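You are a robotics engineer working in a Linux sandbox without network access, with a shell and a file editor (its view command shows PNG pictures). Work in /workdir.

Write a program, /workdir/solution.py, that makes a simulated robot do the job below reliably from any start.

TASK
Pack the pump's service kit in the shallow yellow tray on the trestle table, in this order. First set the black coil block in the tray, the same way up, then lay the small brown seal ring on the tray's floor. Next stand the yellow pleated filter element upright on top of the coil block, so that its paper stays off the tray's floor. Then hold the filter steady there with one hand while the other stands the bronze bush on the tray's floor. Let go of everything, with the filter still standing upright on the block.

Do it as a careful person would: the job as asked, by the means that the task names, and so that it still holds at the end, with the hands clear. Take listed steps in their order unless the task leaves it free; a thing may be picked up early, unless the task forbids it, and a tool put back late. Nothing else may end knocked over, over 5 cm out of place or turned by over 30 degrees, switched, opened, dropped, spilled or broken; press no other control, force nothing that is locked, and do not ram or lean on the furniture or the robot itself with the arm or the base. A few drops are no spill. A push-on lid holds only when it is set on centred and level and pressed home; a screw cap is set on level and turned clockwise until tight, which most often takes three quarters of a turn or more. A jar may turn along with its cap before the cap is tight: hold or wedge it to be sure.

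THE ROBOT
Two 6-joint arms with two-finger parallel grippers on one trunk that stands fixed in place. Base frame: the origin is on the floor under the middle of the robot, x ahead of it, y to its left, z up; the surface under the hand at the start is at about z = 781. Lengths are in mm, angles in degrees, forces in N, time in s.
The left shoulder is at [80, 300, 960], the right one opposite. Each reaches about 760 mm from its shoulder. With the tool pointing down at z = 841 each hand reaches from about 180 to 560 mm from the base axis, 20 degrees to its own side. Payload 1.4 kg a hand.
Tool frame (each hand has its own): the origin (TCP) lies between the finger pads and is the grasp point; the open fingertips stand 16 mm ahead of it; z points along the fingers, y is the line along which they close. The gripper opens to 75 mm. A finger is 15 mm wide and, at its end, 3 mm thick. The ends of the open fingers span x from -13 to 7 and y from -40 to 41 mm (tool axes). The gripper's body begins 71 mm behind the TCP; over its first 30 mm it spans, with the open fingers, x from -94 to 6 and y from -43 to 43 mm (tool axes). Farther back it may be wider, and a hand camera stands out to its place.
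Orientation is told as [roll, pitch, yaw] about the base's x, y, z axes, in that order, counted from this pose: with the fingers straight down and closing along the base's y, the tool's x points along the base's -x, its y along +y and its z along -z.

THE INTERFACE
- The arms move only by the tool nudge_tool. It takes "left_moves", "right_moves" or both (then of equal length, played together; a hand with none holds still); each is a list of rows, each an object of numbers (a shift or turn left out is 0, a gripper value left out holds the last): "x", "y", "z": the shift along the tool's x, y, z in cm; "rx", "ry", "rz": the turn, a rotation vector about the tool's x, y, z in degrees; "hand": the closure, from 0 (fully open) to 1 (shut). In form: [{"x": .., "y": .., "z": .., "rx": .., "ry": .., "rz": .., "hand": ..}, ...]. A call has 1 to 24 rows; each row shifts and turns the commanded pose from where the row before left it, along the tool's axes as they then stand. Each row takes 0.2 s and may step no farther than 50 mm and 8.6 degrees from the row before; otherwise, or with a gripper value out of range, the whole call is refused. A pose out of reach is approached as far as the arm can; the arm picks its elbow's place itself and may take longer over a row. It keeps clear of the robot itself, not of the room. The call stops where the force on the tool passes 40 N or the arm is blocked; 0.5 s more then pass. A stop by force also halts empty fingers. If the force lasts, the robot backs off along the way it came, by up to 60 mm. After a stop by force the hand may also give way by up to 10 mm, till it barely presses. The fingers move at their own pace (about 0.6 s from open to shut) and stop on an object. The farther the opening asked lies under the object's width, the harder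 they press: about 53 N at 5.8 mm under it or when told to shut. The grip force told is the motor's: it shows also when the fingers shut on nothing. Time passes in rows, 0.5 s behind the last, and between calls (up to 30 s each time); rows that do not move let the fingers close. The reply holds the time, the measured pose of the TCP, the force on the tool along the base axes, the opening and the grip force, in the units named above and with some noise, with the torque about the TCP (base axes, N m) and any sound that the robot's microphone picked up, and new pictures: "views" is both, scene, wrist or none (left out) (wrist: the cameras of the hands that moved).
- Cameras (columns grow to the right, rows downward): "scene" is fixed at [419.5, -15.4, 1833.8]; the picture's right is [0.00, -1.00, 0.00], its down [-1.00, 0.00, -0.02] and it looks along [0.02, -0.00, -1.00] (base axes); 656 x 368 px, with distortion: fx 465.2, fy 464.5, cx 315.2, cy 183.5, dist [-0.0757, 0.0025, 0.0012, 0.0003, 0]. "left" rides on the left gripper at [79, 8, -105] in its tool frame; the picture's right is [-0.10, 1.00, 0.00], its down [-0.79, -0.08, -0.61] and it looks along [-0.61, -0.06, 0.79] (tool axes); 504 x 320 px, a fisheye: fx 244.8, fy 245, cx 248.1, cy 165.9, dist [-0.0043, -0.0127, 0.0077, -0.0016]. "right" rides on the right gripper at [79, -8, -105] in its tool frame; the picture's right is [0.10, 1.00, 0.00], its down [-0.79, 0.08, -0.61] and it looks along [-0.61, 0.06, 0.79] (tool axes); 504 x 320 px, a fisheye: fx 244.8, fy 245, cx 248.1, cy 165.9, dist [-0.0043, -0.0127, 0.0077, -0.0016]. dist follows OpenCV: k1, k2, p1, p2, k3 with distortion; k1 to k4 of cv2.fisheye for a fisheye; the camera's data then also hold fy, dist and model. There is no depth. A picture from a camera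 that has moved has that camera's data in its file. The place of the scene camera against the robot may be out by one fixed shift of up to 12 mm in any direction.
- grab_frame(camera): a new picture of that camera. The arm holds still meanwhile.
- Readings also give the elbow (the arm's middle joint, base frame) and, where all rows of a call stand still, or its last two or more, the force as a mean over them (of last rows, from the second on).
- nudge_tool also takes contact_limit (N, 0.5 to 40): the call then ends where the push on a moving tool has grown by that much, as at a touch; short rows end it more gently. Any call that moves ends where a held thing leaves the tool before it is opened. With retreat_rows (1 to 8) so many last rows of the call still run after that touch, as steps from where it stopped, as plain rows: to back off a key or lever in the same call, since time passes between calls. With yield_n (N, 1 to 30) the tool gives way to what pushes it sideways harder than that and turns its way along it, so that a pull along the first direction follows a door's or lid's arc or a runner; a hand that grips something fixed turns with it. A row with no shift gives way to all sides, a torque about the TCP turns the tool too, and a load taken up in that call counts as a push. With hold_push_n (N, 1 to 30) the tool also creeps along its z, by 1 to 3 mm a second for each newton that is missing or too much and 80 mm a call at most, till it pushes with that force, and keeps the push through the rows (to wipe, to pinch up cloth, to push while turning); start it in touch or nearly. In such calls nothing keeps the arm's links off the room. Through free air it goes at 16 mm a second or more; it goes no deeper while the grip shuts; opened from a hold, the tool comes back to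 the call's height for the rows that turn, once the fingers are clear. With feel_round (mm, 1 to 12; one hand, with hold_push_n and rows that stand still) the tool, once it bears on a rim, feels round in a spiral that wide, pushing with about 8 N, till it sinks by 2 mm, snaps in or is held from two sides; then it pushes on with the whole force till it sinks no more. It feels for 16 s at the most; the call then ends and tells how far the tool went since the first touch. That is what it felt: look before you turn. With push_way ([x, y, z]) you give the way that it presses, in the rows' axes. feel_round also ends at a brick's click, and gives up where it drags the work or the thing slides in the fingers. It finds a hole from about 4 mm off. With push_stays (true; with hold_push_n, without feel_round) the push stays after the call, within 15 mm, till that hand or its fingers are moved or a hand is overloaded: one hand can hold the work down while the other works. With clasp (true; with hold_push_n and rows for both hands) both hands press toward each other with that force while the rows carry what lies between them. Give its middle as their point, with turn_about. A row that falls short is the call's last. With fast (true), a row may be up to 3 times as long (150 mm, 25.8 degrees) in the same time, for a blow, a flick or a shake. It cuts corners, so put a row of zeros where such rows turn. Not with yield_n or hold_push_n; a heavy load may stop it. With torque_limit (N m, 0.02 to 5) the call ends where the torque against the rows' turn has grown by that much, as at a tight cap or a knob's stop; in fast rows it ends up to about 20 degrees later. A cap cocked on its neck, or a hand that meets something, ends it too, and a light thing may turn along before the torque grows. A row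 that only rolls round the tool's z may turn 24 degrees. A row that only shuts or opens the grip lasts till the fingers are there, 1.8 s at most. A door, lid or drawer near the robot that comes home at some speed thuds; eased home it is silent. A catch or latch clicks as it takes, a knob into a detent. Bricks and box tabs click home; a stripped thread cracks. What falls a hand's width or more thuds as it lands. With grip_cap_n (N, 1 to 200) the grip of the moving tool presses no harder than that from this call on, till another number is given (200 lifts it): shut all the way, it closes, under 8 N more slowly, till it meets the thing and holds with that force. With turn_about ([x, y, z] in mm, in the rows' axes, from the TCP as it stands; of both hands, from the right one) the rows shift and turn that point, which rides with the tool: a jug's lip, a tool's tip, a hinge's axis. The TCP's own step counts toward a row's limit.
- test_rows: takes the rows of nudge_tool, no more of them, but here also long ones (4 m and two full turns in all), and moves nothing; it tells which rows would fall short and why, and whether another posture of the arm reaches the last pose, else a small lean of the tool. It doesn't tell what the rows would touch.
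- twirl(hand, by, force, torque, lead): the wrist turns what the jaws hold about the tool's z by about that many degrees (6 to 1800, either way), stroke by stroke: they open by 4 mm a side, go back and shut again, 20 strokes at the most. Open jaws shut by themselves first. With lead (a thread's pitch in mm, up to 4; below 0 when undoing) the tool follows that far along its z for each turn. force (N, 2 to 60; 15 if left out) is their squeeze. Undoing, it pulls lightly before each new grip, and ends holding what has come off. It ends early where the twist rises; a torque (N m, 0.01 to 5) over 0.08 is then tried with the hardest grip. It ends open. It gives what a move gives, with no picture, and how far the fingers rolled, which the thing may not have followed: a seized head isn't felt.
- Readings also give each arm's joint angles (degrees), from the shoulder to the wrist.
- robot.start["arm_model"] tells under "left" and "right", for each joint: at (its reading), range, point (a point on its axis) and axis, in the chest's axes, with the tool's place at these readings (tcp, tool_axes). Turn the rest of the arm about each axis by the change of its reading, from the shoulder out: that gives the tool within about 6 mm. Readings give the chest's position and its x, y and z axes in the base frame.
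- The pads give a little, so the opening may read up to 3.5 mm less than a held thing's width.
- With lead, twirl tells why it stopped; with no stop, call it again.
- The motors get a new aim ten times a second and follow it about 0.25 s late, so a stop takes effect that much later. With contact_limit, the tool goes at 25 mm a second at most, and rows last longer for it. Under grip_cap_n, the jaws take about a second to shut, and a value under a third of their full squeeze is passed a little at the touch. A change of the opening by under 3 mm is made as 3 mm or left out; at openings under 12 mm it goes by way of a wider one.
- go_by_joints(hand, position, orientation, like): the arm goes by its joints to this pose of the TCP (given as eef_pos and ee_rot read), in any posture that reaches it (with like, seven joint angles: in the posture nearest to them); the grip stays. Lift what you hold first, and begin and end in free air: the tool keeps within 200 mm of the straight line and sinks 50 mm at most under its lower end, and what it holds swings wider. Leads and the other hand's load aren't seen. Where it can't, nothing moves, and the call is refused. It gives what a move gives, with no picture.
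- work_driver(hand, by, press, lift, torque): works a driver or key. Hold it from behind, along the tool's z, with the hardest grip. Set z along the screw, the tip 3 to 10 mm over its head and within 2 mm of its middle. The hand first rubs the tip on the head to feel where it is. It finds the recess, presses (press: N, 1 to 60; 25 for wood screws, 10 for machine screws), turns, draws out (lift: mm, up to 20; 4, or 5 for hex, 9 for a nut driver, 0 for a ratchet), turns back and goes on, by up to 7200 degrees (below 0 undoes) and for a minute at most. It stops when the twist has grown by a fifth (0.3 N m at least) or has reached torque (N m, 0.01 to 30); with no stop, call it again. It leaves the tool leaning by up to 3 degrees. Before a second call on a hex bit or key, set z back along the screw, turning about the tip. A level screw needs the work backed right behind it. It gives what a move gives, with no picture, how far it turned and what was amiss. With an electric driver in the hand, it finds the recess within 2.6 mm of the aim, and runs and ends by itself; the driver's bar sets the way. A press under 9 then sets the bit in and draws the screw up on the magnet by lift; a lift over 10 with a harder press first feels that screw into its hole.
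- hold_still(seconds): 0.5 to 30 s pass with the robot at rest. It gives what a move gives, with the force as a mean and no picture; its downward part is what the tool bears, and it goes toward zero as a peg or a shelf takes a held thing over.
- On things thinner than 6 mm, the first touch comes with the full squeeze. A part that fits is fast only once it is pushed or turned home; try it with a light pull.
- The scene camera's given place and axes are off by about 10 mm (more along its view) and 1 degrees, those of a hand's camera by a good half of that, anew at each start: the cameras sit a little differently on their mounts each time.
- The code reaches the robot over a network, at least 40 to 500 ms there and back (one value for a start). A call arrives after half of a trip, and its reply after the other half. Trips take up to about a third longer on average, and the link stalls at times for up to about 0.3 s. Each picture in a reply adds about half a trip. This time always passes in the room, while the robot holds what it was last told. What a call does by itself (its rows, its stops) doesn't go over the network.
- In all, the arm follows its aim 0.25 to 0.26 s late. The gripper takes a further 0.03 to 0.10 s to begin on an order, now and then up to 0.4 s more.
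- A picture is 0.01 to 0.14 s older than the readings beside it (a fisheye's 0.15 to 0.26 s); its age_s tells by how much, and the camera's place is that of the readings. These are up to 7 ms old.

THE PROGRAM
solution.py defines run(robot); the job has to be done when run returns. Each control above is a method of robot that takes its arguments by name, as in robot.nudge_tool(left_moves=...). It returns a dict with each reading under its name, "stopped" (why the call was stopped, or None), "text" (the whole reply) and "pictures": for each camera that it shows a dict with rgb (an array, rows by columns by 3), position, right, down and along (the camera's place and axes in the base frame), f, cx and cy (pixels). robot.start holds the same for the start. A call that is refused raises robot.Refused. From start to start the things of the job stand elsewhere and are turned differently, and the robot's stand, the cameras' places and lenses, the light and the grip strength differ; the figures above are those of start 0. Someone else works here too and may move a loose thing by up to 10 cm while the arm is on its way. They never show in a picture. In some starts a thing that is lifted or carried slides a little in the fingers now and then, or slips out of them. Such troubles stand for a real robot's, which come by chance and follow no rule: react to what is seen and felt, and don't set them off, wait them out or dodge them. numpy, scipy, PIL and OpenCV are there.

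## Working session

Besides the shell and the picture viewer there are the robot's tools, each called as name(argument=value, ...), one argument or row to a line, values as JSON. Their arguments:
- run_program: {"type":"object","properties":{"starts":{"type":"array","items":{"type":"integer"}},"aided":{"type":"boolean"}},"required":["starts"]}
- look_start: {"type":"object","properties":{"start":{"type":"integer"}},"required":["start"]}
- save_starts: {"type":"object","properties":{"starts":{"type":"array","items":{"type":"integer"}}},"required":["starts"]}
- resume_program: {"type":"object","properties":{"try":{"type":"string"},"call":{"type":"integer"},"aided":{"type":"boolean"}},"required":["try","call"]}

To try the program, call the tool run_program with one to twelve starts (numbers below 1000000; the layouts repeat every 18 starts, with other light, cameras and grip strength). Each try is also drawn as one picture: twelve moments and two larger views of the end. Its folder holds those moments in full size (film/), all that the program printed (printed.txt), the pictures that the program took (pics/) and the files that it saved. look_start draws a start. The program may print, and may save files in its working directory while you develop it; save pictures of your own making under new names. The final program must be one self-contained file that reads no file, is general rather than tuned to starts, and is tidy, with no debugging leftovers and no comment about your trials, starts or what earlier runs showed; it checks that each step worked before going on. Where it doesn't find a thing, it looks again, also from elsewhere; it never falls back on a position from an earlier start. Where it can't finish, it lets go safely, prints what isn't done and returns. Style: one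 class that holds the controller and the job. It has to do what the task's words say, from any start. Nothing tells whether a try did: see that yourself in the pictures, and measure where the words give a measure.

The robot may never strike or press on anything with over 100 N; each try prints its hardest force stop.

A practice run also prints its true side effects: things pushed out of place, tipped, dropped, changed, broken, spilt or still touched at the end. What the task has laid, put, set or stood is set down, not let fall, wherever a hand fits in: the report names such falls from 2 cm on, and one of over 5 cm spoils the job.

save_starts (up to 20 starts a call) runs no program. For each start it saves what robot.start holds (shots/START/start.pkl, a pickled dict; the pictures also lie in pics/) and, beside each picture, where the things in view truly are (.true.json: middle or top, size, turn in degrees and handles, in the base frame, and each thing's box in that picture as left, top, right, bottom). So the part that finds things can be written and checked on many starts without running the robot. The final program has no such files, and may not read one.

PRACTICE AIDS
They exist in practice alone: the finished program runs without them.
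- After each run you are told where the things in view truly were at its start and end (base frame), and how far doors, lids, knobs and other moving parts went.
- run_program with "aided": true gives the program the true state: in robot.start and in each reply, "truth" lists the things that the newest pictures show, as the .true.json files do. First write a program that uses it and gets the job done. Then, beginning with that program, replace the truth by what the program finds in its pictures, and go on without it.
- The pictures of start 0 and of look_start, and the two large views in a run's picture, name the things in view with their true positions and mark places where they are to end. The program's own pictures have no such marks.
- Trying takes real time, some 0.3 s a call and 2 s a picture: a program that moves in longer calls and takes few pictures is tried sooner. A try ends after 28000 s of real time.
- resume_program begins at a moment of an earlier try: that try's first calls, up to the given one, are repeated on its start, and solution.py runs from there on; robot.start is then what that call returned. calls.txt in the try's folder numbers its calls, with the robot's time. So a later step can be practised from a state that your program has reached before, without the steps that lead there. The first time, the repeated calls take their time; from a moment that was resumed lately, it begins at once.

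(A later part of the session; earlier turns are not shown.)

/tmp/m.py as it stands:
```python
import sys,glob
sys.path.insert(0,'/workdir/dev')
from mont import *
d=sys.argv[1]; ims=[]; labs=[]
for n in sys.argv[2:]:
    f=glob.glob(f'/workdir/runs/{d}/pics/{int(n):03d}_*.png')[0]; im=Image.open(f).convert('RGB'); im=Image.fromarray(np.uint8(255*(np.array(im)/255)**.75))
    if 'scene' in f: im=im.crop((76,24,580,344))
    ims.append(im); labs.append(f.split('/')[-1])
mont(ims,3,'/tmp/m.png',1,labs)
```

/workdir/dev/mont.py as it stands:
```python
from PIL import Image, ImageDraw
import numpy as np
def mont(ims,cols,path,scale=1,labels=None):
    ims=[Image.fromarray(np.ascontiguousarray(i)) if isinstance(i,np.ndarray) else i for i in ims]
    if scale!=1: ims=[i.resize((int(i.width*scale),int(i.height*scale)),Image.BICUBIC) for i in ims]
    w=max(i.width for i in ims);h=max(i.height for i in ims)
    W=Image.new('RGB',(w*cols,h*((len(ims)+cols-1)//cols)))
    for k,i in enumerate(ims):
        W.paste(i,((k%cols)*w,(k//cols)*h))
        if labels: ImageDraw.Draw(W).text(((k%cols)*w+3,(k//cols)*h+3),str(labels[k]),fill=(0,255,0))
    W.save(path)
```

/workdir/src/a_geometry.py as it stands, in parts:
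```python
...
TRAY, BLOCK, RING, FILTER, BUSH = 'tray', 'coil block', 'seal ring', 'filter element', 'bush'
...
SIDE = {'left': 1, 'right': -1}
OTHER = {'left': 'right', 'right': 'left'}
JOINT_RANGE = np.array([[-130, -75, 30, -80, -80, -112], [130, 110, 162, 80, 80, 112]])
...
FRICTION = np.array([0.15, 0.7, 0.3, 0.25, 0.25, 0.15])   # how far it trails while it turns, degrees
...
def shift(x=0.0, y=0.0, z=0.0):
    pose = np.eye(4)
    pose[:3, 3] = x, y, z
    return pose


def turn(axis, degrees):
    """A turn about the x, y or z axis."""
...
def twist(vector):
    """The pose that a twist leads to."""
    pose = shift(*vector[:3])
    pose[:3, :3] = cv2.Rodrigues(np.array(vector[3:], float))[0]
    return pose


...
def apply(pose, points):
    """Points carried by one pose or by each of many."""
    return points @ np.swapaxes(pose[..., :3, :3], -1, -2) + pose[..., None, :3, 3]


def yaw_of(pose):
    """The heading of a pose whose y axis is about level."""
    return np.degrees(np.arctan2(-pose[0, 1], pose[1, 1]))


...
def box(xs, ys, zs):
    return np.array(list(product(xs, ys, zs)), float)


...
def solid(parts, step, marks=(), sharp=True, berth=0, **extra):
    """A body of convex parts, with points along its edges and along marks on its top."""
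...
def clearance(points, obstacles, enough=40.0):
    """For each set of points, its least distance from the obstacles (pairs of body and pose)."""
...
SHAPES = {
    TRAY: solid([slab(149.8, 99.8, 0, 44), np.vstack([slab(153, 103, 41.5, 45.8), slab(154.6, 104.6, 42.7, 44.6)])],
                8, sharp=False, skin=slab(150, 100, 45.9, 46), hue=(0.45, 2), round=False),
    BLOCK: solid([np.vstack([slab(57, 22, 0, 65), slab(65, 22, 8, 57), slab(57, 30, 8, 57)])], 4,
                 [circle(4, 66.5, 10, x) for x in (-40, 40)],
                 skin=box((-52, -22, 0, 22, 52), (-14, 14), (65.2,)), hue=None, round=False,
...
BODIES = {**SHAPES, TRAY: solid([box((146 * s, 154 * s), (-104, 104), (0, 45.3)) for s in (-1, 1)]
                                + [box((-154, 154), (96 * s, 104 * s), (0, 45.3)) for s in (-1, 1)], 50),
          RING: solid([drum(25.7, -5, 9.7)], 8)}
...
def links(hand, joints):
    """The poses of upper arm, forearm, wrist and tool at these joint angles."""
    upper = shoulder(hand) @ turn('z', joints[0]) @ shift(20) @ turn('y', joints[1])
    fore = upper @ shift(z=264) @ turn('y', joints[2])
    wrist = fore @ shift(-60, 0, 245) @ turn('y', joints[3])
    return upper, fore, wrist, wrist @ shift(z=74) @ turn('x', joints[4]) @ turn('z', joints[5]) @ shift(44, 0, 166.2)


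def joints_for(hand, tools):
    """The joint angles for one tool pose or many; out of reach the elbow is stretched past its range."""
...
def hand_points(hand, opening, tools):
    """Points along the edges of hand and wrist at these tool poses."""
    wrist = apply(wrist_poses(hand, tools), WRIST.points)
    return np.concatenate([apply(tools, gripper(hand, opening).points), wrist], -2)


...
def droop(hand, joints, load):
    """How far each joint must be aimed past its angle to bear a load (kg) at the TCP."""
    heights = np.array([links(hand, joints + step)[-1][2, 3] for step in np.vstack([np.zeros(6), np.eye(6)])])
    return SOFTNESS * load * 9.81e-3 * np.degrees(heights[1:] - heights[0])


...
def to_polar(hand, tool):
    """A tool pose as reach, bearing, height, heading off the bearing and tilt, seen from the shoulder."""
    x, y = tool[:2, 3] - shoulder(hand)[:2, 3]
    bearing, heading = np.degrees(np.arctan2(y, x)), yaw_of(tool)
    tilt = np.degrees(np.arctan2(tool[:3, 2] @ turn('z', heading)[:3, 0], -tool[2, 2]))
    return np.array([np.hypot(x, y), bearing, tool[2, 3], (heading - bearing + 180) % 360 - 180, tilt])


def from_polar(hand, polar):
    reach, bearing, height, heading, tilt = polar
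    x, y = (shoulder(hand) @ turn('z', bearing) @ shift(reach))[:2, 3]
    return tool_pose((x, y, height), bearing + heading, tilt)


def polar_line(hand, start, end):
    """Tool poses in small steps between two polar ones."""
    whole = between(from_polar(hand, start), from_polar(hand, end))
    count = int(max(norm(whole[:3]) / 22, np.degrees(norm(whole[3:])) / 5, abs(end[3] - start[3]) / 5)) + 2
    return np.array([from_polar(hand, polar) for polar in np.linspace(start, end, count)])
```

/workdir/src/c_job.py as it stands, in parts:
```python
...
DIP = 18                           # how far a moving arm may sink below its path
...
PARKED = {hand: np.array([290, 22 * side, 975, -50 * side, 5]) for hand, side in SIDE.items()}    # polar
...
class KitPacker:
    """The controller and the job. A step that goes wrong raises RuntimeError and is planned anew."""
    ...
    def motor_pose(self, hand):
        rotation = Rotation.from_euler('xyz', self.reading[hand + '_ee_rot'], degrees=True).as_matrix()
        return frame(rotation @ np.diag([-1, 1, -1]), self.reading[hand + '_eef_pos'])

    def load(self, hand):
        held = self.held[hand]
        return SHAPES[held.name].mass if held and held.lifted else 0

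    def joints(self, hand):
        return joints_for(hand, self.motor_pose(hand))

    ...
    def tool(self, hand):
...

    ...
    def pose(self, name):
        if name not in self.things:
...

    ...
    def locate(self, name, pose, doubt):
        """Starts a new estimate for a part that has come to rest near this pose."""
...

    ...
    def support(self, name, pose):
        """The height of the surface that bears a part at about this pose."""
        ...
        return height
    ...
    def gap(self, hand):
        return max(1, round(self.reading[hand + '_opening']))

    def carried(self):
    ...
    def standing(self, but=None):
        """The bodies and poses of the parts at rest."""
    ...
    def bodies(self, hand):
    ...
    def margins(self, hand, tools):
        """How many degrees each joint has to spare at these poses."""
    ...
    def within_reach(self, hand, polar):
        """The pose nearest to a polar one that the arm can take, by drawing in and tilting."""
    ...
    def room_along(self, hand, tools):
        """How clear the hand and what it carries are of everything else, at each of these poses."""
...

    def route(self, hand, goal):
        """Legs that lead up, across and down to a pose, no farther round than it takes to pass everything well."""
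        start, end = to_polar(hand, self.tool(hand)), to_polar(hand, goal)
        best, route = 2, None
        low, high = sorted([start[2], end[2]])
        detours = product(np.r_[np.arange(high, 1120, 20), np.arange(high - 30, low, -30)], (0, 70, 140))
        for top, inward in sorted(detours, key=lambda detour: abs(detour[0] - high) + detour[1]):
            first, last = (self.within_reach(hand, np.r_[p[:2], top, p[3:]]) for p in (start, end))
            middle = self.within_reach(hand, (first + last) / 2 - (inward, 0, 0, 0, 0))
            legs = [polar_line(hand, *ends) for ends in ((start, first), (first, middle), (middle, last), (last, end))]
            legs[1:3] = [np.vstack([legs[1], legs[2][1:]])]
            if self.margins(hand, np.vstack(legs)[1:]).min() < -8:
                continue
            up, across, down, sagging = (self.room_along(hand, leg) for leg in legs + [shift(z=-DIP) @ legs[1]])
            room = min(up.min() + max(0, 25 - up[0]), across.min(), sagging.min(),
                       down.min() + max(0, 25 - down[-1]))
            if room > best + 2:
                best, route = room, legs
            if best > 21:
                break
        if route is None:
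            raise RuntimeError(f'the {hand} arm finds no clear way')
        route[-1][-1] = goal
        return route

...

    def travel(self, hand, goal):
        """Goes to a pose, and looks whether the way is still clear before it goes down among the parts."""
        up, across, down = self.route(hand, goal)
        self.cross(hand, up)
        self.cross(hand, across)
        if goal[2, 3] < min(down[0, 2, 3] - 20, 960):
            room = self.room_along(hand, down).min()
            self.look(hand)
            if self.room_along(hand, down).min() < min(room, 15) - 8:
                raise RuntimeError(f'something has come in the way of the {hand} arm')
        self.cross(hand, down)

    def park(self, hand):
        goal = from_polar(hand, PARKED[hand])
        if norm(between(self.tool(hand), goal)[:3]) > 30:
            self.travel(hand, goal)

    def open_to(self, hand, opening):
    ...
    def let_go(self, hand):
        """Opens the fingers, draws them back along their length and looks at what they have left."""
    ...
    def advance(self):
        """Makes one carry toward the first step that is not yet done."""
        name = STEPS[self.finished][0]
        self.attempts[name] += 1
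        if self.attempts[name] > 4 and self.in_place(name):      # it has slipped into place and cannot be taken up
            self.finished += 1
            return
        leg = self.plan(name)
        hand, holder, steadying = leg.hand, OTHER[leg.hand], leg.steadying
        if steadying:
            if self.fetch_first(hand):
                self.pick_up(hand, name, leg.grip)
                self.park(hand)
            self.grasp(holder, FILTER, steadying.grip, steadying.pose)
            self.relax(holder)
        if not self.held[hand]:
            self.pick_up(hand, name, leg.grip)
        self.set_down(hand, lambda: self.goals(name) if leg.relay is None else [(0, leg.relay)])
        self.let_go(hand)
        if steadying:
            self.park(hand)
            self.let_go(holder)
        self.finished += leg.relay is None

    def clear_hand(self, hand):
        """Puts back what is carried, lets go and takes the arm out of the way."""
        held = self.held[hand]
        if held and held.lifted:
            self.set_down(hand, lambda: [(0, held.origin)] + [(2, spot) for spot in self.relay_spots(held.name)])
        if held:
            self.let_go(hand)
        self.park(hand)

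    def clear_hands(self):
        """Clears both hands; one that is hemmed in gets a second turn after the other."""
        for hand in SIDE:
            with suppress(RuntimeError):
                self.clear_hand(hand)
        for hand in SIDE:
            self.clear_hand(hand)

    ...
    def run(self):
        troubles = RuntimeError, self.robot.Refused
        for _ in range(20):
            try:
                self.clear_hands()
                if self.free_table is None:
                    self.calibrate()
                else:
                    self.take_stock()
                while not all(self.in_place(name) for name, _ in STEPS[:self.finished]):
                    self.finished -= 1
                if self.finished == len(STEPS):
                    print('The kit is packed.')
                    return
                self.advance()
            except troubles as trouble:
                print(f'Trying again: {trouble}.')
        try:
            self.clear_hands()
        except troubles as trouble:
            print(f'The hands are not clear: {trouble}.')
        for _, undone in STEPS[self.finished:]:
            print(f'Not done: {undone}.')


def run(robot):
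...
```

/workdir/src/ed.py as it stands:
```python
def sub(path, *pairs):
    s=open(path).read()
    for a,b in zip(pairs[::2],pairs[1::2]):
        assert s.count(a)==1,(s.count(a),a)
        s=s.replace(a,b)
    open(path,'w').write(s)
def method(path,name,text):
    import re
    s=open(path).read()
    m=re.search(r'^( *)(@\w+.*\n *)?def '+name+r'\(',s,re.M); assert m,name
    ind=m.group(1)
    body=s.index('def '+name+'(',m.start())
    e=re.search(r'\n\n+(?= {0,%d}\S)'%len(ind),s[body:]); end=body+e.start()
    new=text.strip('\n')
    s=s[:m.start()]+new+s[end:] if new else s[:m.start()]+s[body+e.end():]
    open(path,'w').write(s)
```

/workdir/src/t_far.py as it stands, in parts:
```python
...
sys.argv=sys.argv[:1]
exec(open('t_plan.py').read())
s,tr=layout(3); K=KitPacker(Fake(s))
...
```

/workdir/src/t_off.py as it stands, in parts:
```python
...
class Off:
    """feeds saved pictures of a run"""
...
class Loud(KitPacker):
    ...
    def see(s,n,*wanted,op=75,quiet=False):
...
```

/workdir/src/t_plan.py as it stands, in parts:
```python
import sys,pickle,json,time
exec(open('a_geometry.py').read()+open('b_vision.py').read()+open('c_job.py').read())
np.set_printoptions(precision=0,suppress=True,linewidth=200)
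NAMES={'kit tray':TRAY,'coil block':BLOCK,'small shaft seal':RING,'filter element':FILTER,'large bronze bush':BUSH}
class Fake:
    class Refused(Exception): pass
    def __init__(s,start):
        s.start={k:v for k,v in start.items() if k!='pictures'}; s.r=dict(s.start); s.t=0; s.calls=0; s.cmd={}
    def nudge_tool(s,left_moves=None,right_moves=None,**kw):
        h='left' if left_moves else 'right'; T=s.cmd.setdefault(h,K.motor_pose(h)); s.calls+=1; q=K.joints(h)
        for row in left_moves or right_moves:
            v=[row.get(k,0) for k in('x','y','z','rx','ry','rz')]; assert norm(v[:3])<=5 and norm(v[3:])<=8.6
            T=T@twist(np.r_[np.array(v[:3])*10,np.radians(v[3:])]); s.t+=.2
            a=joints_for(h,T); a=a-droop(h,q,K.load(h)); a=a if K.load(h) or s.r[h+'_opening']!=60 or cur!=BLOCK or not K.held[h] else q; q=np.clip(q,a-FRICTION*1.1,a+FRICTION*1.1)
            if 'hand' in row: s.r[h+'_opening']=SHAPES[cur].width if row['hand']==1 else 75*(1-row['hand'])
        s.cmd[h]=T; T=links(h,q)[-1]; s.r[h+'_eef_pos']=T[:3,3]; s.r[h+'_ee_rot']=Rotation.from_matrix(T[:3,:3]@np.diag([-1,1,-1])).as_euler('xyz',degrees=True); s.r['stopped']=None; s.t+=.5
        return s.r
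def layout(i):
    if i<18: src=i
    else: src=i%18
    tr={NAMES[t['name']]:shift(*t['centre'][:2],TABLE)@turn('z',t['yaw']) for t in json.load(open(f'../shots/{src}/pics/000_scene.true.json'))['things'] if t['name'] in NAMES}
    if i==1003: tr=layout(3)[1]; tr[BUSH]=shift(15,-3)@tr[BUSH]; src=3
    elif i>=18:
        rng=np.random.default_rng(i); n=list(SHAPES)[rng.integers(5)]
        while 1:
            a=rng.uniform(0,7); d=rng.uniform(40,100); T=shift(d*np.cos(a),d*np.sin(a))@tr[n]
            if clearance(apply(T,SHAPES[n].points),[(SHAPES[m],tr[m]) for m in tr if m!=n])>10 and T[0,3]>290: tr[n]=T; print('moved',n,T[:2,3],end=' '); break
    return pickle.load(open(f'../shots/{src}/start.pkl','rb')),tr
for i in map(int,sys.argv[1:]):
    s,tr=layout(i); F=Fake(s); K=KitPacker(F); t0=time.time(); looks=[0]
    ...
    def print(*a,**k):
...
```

View /tmp/m.png

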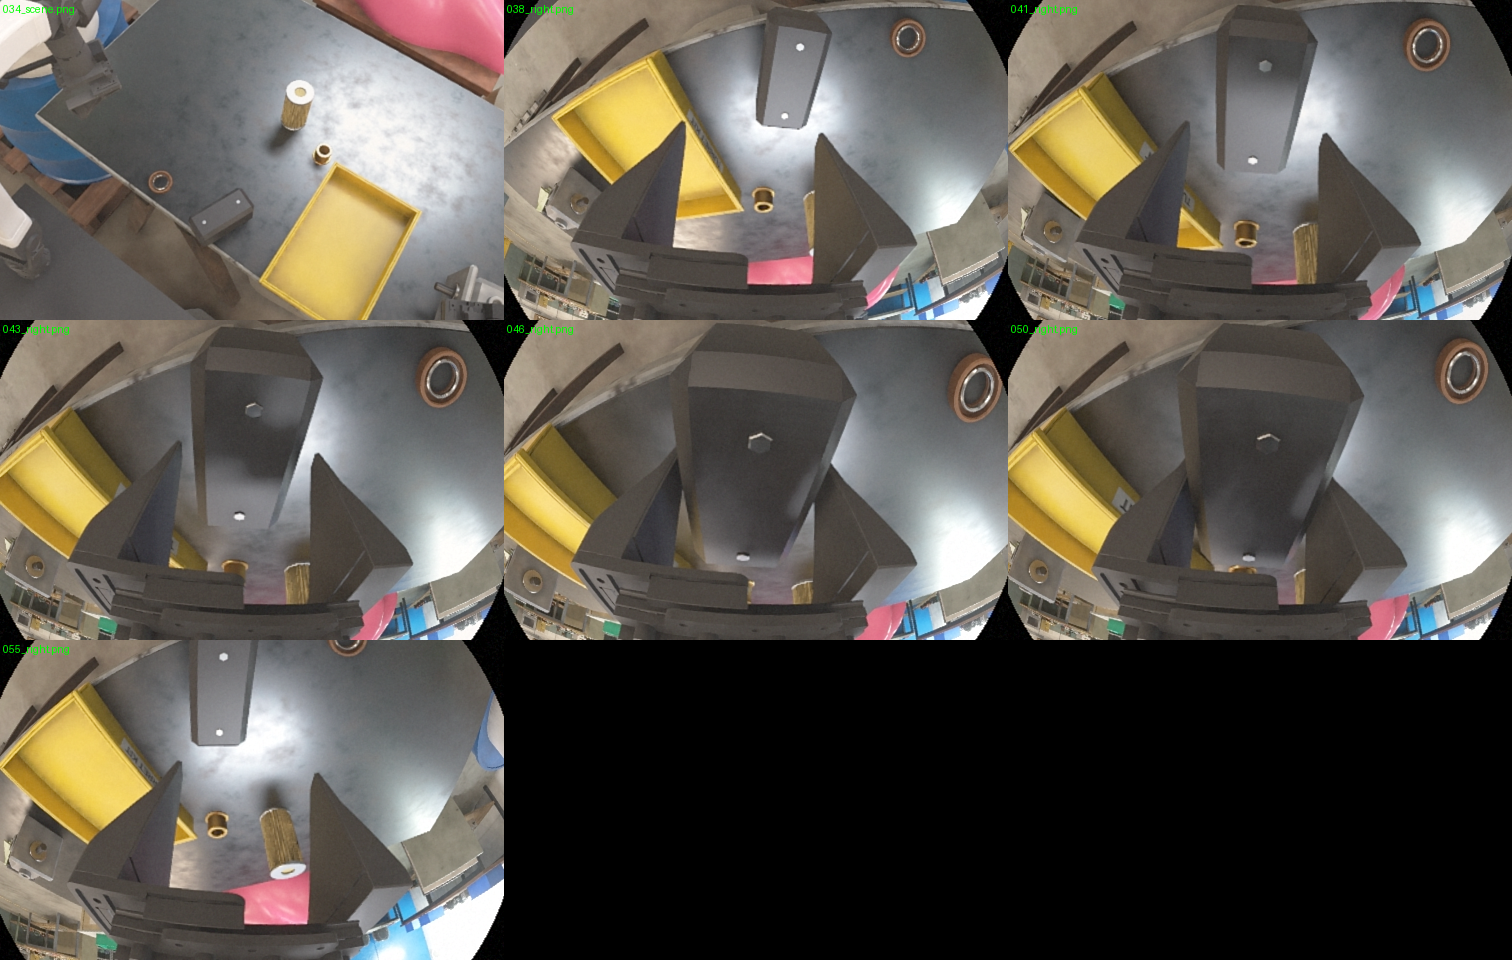

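View /workdir/runs/010_start212/film.png

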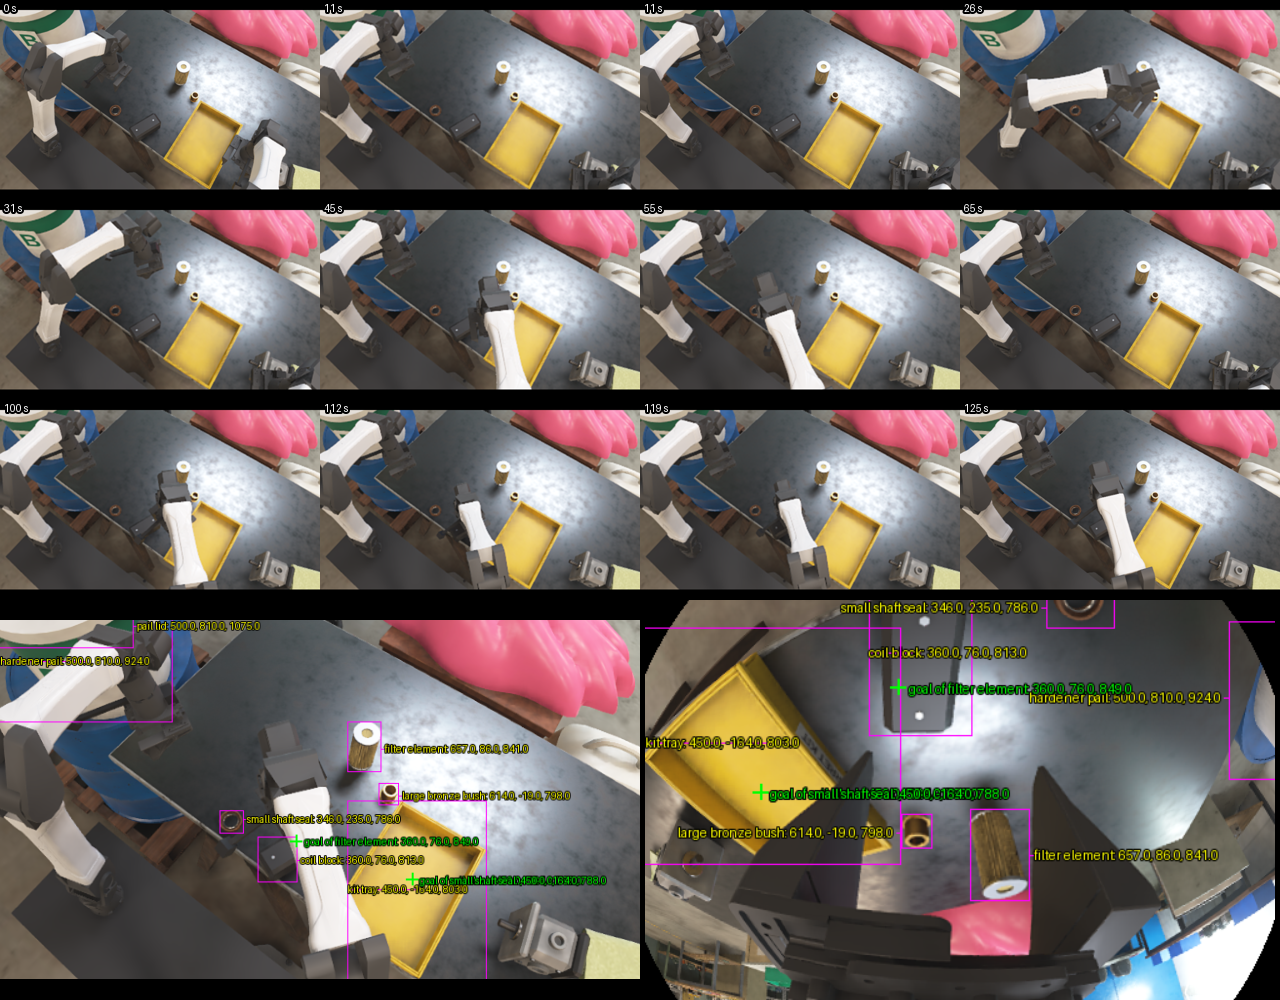

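```bash
cd /workdir/src; export OMP_NUM_THREADS=1; cat > /tmp/o212.py <<'E'
exec(open('t_off.py').read())
K=Loud(Off('010_start212'))
K.see(7,*SHAPES,quiet=True)
for n in (11,14,17,24,26,29,34): K.see(n,quiet=True)
tray=K.pose(TRAY); middle=np.mean([K.pose(n) for n in K.things if n!=TRAY],0)
outward = -np.sign((inv(tray) @ middle)[1, 3])
K.keep_out.append((solid([box((-260, 260), (130 * outward, 420 * outward), (0, 120))], 500), tray))
for n in (38,41,43,46): K.see(n,BLOCK,quiet=True); print(n,to_polar('right',K.tool('right')),K.margins('right',K.tool('right')))
K.things.pop(BLOCK)
K.see(55,BLOCK)
h='right'; T=K.tool(h); print('polar',to_polar(h,T),'joints',K.joints(h),'margins',K.margins(h,T),'room',K.room_along(h,T[None]))
goal=from_polar(h,PARKED[h]); start,end=to_polar(h,T),to_polar(h,goal)
print('level margins',K.margins(h,from_polar(h,start)))
low,high=sorted([start[2],end[2]])
for top in (high,high+20,high+60):
    first,last=(K.within_reach(h,np.r_[p[:2],top,p[3:]]) for p in (start,end))
    middle=K.within_reach(h,(first+last)/2)
    legs=[polar_line(h,*e) for e in ((start,first),(first,middle),(middle,last),(last,end))]
    print(top,first,middle,[K.margins(h,l).min(0) for l in legs],[K.room_along(h,l).min() for l in legs])
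try: K.route(h,goal); print('ok')
except RuntimeError as e: print(e)
E
python /tmp/o212.py
```

```text
38 [421.3  54.4 975.3 -75.6  10.1] [76.9 74.  27.2 -1.2 70.2 38.7]
41 [461.4  54.1 892.3 -75.3  10.2] [77.1 63.8 29.2 11.  70.1 38.8]
43 [465.7  53.6 853.5 -74.5  10.1] [77.7 61.7 34.2 18.3 70.3 39.7]
46 [468.2  52.6 818.9 -74.   10.2] [78.6 59.2 37.8 24.5 70.3 40.1]
55 right tray exp 0.87/0.6 | filt exp 0.73/1.0 | seal exp 0.73/0.3 | bush exp 0.68/1.0 | coil exp - NEW 0.84 [347.8  75.9 781. ]
polar [478.7  53.7 977.  -74.6  12.1] joints [52.3 42.7 45.  76.9  9.1 72.4] margins [77.7 66.8 15.4  2.9 70.9 39.6] room [40.]
level margins [ 76.7  49.7 -16.2 -19.7  68.3  39. ]
977.043757575566 [418.7  53.7 977.  -74.6  12.1] [354.4  15.9 977.  -12.3   8.6] [array([ 76.7,  49.7, -16.2, -19.7,  68.3,  39. ]), array([76.8, 75.2, 28.7, -0.3, 68.3, 39.1]), array([112.5,  82. ,  50.8,  10.4,  76.7,  65.9]), array([112.5,  82. ,  64.5,  10.4,  76.7,  65.9])] [np.float64(40.0), np.float64(40.0), np.float64(40.0), np.float64(40.0)]
997.043757575566 [398.7  53.7 997.  -74.6  12.1] [344.4  15.9 997.  -12.3   8.6] [array([ 76.7,  49.7, -16.2, -19.7,  68.3,  39. ]), array([76.9, 79.9, 31.3, -2.3, 68.3, 39.1]), array([112.5,  82.2,  48.8,   5.8,  76.7,  65.9]), array([112.5,  82. ,  62.3,   5.8,  76.7,  65.9])] [np.float64(40.0), np.float64(40.0), np.float64(40.0), np.float64(40.0)]
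1037.043757575566 [ 338.7   53.7 1037.   -74.6   32.1] [ 314.4   15.9 1037.   -12.3   23.6] [array([ 67.1,  49.7, -16.2, -19.7,  48.1,  30.1]), array([67.1, 73.8, 46.9, -2.9, 48.1, 30.1]), array([108.3,  73.7,  57.8,   2.9,  68.9,  62.5]), array([108.3,  77.5,  57.8,   2.9,  68.9,  62.5])] [np.float64(40.0), np.float64(40.0), np.float64(40.0), np.float64(40.0)]
the right arm finds no clear way
```

```bash
cd /workdir/runs; ls 010_start218/pics | grep png | tr '\n' ' '; echo; ls 010_start219/pics | grep png | tr '\n' ' '; echo; sed -n 165,316p 010_start218/calls.txt | awk '{printf "%s:%s:%s ",$1,$2,substr($4,1,1)}'
```

```text
000_left.png 000_right.png 000_scene.png 007_scene.png 011_left.png 014_left.png 017_left.png 024_right.png 028_right.png 031_right.png 036_scene.png 039_right.png 041_right.png 044_right.png 049_right.png 053_right.png 057_right.png 059_scene.png 061_right.png 064_right.png 074_right.png 078_scene.png 082_left.png 084_left.png 086_left.png 089_left.png 092_left.png 096_left.png 098_scene.png 099_left.png 101_left.png 111_left.png 115_scene.png 118_right.png 121_right.png 123_right.png 126_right.png 130_right.png 133_right.png 136_scene.png 137_right.png 140_right.png 148_right.png 151_scene.png 155_right.png 157_right.png 160_right.png 162_right.png 165_right.png 170_scene.png 171_right.png 173_right.png 180_right.png 185_scene.png 189_right.png 192_right.png 195_right.png 200_left.png 203_left.png 205_left.png 207_left.png 210_left.png 215_left.png 220_right.png 224_scene.png 228_right.png 231_right.png 235_right.png 241_left.png 243_left.png 246_left.png 248_left.png 251_left.png 255_left.png 261_right.png 265_scene.png 270_right.png 272_right.png 275_right.png 280_left.png 282_left.png 284_left.png 286_left.png 290_left.png 294_left.png 300_right.png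 305_scene.png 309_right.png 311_right.png 315_right.png 320_left.png 322_left.png 324_left.png 326_left.png 329_left.png 334_left.png 336_scene.png 337_left.png 340_left.png 347_left.png 353_right.png 358_scene.png 
000_left.png 000_right.png 000_scene.png 007_scene.png 011_left.png 014_left.png 017_left.png 024_right.png 028_right.png 031_right.png 036_scene.png 039_left.png 041_left.png 045_scene.png 048_left.png 050_left.png 054_left.png 056_left.png 060_left.png 064_left.png 067_scene.png 069_left.png 076_left.png 081_left.png 083_scene.png 085_left.png 087_left.png 094_left.png 098_scene.png 100_left.png 102_left.png 105_left.png 107_left.png 111_left.png 114_left.png 117_scene.png 118_left.png 123_left.png 130_left.png 135_scene.png 139_left.png 141_left.png 143_left.png 146_left.png 149_left.png 152_left.png 155_scene.png 156_left.png 158_left.png 167_left.png 170_scene.png 174_right.png 176_right.png 179_right.png 181_right.png 185_right.png 189_right.png 191_scene.png 192_right.png 196_right.png 205_right.png 209_scene.png 212_left.png 214_left.png 216_left.png 218_left.png 222_left.png 226_scene.png 227_left.png 229_left.png 236_left.png 242_scene.png 246_right.png 249_right.png 251_right.png 256_left.png 258_left.png 260_left.png 263_left.png 266_left.png 269_left.png 271_scene.png 272_left.png 274_left.png 282_left.png 290_right.png 294_scene.png 
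165:376.4:n 166:377.6:n 167:379.6:n 168:384.9:n 169:385.0:g 170:388.2:n 171:388.3:g 172:391.2:n 173:391.3:g 174:394.5:n 175:394.6:g 176:398.1:n 177:401.0:n 178:401.1:g 179:404.6:n 180:406.4:n 181:409.0:n 182:409.1:g 183:414.9:n 184:416.4:n 185:418.0:n 186:420.6:n 187:420.7:g 188:424.3:n 189:427.1:n 190:428.9:n 191:429.0:g 192:440.4:n 193:443.3:n 194:445.1:n 195:445.3:g 196:448.5:n 197:450.3:n 198:450.4:g 199:454.1:n 200:455.5:n 201:455.7:g 202:460.1:n 203:462.8:n 204:464.1:n 205:469.6:n 206:470.4:n 207:470.6:g 208:474.3:n 209:474.5:g 210:478.5:n 211:478.8:g 212:482.1:n 213:482.3:g 214:486.3:n 215:489.3:n 216:489.4:g 217:492.9:n 218:494.5:n 219:497.2:n 220:497.3:g 221:500.9:n 222:506.2:n 223:507.7:n 224:510.3:n 225:510.4:g 226:514.8:n 227:517.7:n 228:519.5:n 229:519.7:g 230:531.5:n 231:534.4:n 232:536.2:n 233:537.7:n 234:537.8:g 235:542.8:n 236:542.9:g 237:547.4:n 238:547.5:g 239:553.4:n 240:554.6:n 241:560.2:n 242:561.0:n 243:561.2:g 244:565.4:n 245:565.5:g 246:569.3:n 247:569.4:g 248:573.7:n 249:573.9:g 250:577.4:n 251:580.4:n 252:580.5:g 253:583.1:n 254:585.6:n 255:588.2:n 256:588.3:g 257:594.8:n 258:595.6:n 259:597.0:n 260:598.4:n 261:601.1:n 262:601.2:g 263:605.6:n 264:608.5:n 265:610.3:n 266:610.5:g 267:628.8:n 268:631.6:n 269:633.4:n 270:633.6:g 271:637.3:n 272:637.4:g 273:641.1:n 274:642.8:n 275:642.9:g 276:647.8:n 277:649.0:n 278:654.5:n 279:655.3:n 280:655.4:g 281:659.5:n 282:659.6:g 283:662.7:n 284:662.8:g 285:666.3:n 286:666.4:g 287:669.6:n 288:672.5:n 289:672.6:g 290:675.9:n 291:681.9:n 292:683.5:n 293:683.6:g 294:686.8:n 295:687.1:g 296:688.6:g 297:691.5:n 298:692.9:n 299:693.0:g 300:695.6:n 301:697.0:n 302:699.9:n 303:701.3:n 304:702.7:n 305:705.4:n 306:705.5:g 307:710.3:n 308:715.8:n 309:718.2:n 310:719.6:n 311:722.2:n 312:722.4:g 313:726.7:n 314:729.5:n 315:731.3:n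 316:731.5:g 
```

```bash
cd /workdir/runs; python /tmp/m.py 010_start218 207 210 215 248 251 255 286 290 294 326 329 334; cp /tmp/m.png /tmp/m1.png; python /tmp/m.py 010_start219 45 56 60 64 67 69 76 81 83 85 87 94
```

```text
(no output)
```

View /tmp/m1.png

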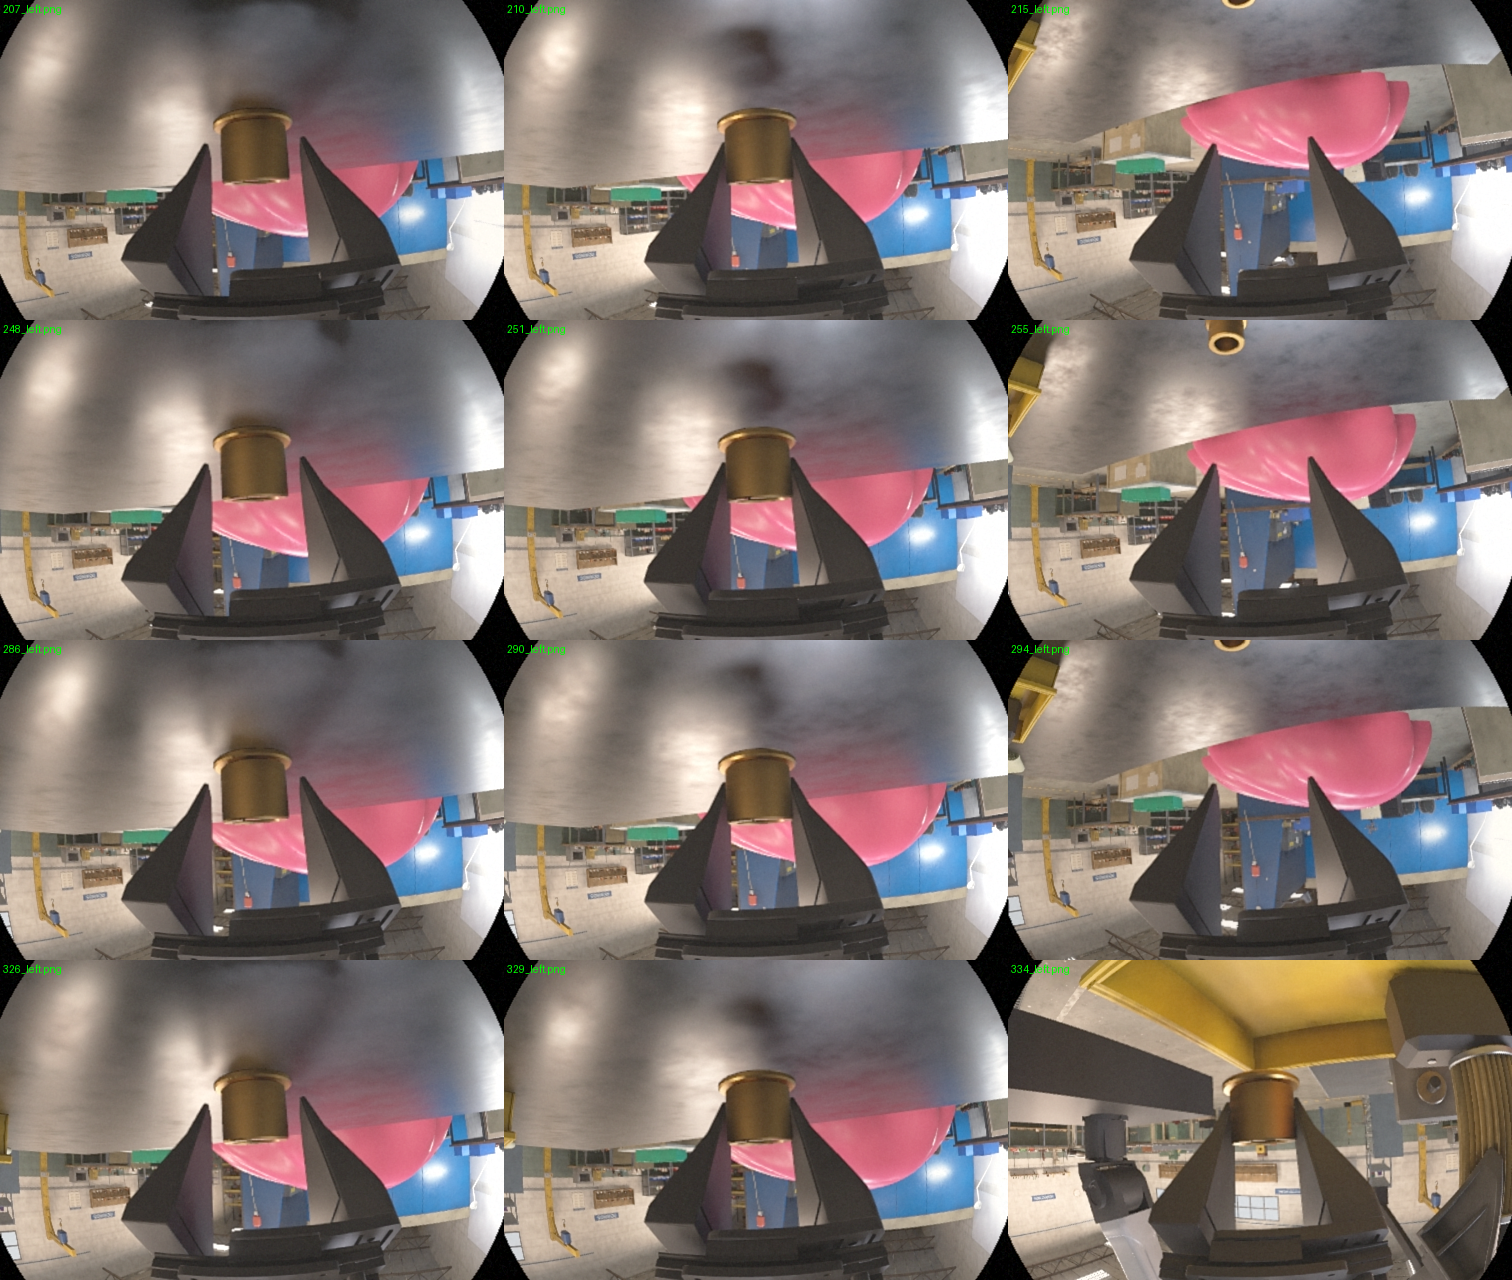

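View /tmp/m.png

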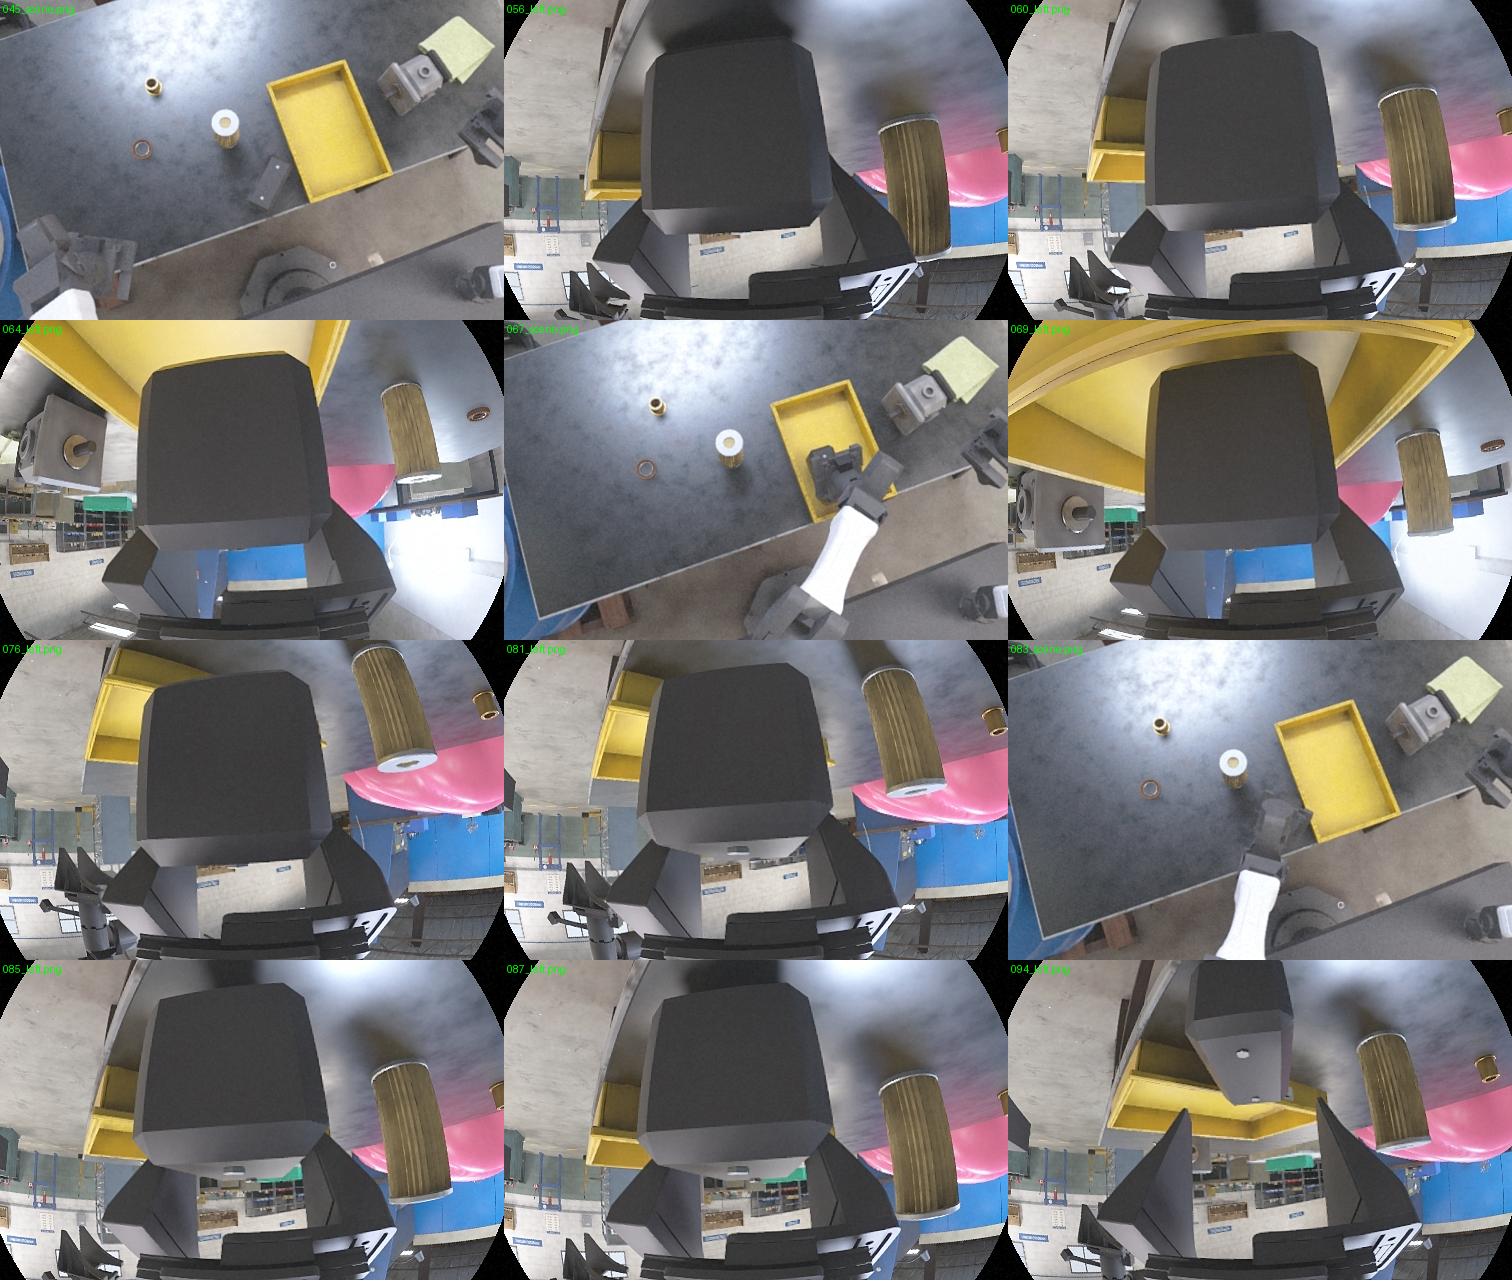

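```bash
cd /workdir/src; export OMP_NUM_THREADS=1; PYTHONPATH=$PYTHONPATH:. python - <<'E'
from ed import *
sub('c_job.py',
'''    def route(self, hand, goal):''','''    def route(self, hand, goal, least):''',
'''        best, route = 2, None
''','''        best, route, spare = least, None, min(-8, self.margins(hand, from_polar(hand, start)).min() - 2)
''',
'''[1:]).min() < -8:''','''[1:]).min() < spare:''',
'''    def travel(self, hand, goal):''','''    def travel(self, hand, goal, least=2):''',
'''self.route(hand, goal)
''','''self.route(hand, goal, least)
''',
'''    def park(self, hand):''','''    def park(self, hand, least=2):''',
'''> 30:
            self.travel(hand, goal)''','''> 30:
            self.travel(hand, goal, least)''',
'''    def clear_hand(self, hand):''','''    def clear_hand(self, hand, least=2):''',
'''            self.let_go(hand)
        self.park(hand)

    def clear_hands(self):
        """Clears both hands; one that is hemmed in gets a second turn after the other."""''',
'''            self.let_go(hand)
        self.park(hand, least)

    def clear_hands(self):
        """Clears both hands; one that is hemmed in gets a second turn after the other, with less room to spare."""''',
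'''        for hand in SIDE:
            self.clear_hand(hand)

''','''        for hand in SIDE:
            self.clear_hand(hand, -DIP)

''',
'for _ in range(20):','for _ in range(30):')
E
sed -i 's/K.route(h,goal)/K.route(h,goal,2)/' /tmp/o212.py; python /tmp/o212.py | tail -1
cat > t_fuzz.py <<'E'
import sys,pickle,json,time,builtins,traceback
src=open('t_plan.py').read()
exec(src[:src.index('class Fake')]); exec(src[src.index('def layout'):src.index('for i in map')])
class Fake:
    class Refused(Exception): pass
    def __init__(s,start,seed):
        s.start={k:v for k,v in start.items() if k!='pictures'}; s.r=dict(s.start); s.cmd={}; s.rng=np.random.default_rng(seed); s.left=5; s.worst=(99,)
    def put(s,h,q):
        T=links(h,q)[-1]; s.r[h+'_eef_pos']=T[:3,3]; s.r[h+'_ee_rot']=Rotation.from_matrix(T[:3,:3]@np.diag([-1,1,-1])).as_euler('xyz',degrees=True); return T
    def nudge_tool(s,left_moves=None,right_moves=None,**kw):
        h='left' if left_moves else 'right'; T=s.cmd.setdefault(h,K.motor_pose(h)); q=K.joints(h); rows=left_moves or right_moves; held=K.held[h]; s.r['stopped']=None
        kind=None
        if s.left and K.free_table is not None and 'x' in rows[0]:
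            u=s.rng.random(); kind='slip' if held and held.lifted and u<.09 else 'block' if u>.975 else None
        at=s.rng.integers(len(rows))
        for i,row in enumerate(rows):
            v=[row.get(k,0) for k in('x','y','z','rx','ry','rz')]; assert norm(v[:3])<=5 and norm(v[3:])<=8.6
            T=T@twist(np.r_[np.array(v[:3])*10,np.radians(v[3:])])
            a=joints_for(h,T); a=a-droop(h,q,K.load(h)); a=a if K.load(h) or s.r[h+'_opening']!=60 or cur!=BLOCK or not K.held[h] else q
            q=np.clip(np.clip(q,a-FRICTION*1.1,a+FRICTION*1.1),JOINT_RANGE[0]-1,JOINT_RANGE[1]+1)
            if 'hand' in row: s.r[h+'_opening']=SHAPES[cur].width if row['hand']==1 else 75*(1-row['hand'])
            s.put(h,q)
            if i%2==0 and K.free_table is not None:
                tool=K.tool(h); P=hand_points(h,K.gap(h),tool)
                if held and held.lifted: P=np.vstack([P,apply(tool@held.grip,BODIES[held.name].points)])
                for n in tr:
                    if n in K.carried() or held and (held.name==n or held.name==FILTER and n==BLOCK): continue
                    c=float(clearance(P,[(BODIES[n],K.pose(n) if n in K.things else tr[n])]))
                    if c<s.worst[0]: s.worst=(round(c,1),h,n,[f.name for f in traceback.extract_stack()[3:-3]][-4:])
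                c=float(clearance(P,K.bodies(OTHER[h])))+12
                if c<s.worst[0]: s.worst=(round(c,1),h,'other arm',[f.name for f in traceback.extract_stack()[3:-3]][-4:])
            if i==at and kind=='slip':
                P=K.tool(h)@held.grip; P=shift(*P[:2,3],K.support(held.name,P))@turn('z',yaw_of(P))
                if P[0,3]<280 or clearance(apply(shift(z=.5)@P,SHAPES[held.name].points),K.standing(but=held.name))<0 or held.name!=FILTER and P[2,3]>800: continue
                tr[held.name]=P; s.r[h+'_opening']=0; s.r['stopped']='held thing left the tool'; break
            if i==at and kind=='block': s.r['stopped']='blocked'; break
        if s.r['stopped']: s.left-=1; T=links(h,q)[-1]
        s.cmd[h]=T
        return s.r
for i in map(int,sys.argv[1:]):
    s,tr=layout(i); F=Fake(s,i); K=KitPacker(F); t0=time.time(); cur=None; msgs=[]
    def look(cam,*w):
        for n in tr:
            if n in K.carried(): continue
            if n not in K.things: K.locate(n,tr[n],1)
            K.things[n].seen=True; tr[n]=K.pose(n)
        return set(tr)
    K.look=look; g=K.grasp
    def grasp(hand,name,grip,pose=None):
        global cur; cur=name; g(hand,name,grip,pose)
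    K.grasp=grasp
    def print(m,*a,**k):
        msgs.append(str(m).replace('Trying again: ','').replace('the ',''))
        if len(msgs)>6 and len(set(msgs[-6:]))==1 and 'blocked' not in msgs[-1]: raise StopIteration
    try: K.run()
    except StopIteration: msgs.append('STUCK')
    except Exception: msgs.append(traceback.format_exc())
    builtins.print(i,'OK  ' if 'packed' in msgs[-1] else 'FAIL',msgs[:-1] if 'packed' in msgs[-1] else msgs,F.worst,'[%.0fs]'%(time.time()-t0),flush=True)
    print=builtins.print
E
(python t_fuzz.py 0 2 4 6 > /tmp/a.txt 2>&1 & python t_fuzz.py 1 3 5 7 > /tmp/b.txt 2>&1; wait; cat /tmp/a.txt /tmp/b.txt)
```

```text
ok
0 OK   ['coil block has left fingers.', 'blocked.', 'coil block has left fingers.', 'seal ring has left fingers.'] (-29.6, 'right', 'coil block', ['clear_hand', 'let_go']) [30s]
2 OK   ['blocked.', 'seal ring has left fingers.', 'blocked.', 'filter element has left fingers.', 'bush has left fingers.'] (-29.4, 'right', 'filter element', ['clear_hand', 'let_go']) [80s]
4 OK   ['seal ring has left fingers.', 'seal ring has left fingers.', 'filter element has left fingers.', 'blocked.', 'blocked.'] (-28.2, 'left', 'filter element', ['clear_hand', 'let_go']) [124s]
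6 OK   ['blocked.', 'coil block has left fingers.', 'seal ring has left fingers.', 'blocked.', 'seal ring has left fingers.'] (-29.8, 'right', 'coil block', ['clear_hand', 'let_go']) [87s]
1 OK   ['blocked.', 'coil block has left fingers.', 'coil block has left fingers.'] (-30.0, 'right', 'coil block', ['clear_hand', 'let_go']) [46s]
3 OK   ['coil block has left fingers.', 'seal ring has left fingers.', 'blocked.', 'bush has left fingers.'] (-4.1, 'left', 'bush', ['clear_hand', 'let_go']) [81s]
5 OK   ['blocked.', 'coil block has left fingers.', 'coil block has left fingers.', 'blocked.'] (-29.3, 'right', 'coil block', ['clear_hand', 'let_go']) [60s]
7 OK   ['coil block has left fingers.', 'coil block has left fingers.', 'coil block has left fingers.', 'blocked.', 'filter element has left fingers.'] (-28.9, 'right', 'coil block', ['clear_hand', 'let_go']) [82s]
```

```bash
cd /workdir/src; export OMP_NUM_THREADS=1; python - <<'E'
s=open('t_fuzz.py').read()
s=s.replace("u<.09","u<.05").replace("u>.975","u>.98").replace("s.left=5","s.left=8; s.last=None")
s=s.replace("                for n in tr:\n                    if n in K.carried() or","                if held: s.last=held.name\n                for n in tr:\n                    if n==s.last and 'let_go' in [f.name for f in traceback.extract_stack()] or n in K.carried() or")
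open('t_fuzz.py','w').write(s)
E
(python t_fuzz.py $(seq 8 2 66) > /tmp/fa.txt 2>&1 & python t_fuzz.py $(seq 9 2 67) > /tmp/fb.txt 2>&1; wait; cat /tmp/fa.txt /tmp/fb.txt)
```

```text
Still running in the background as job /tmp/bash_jobs.1000/d2ea910e493e (pid 6240).
```

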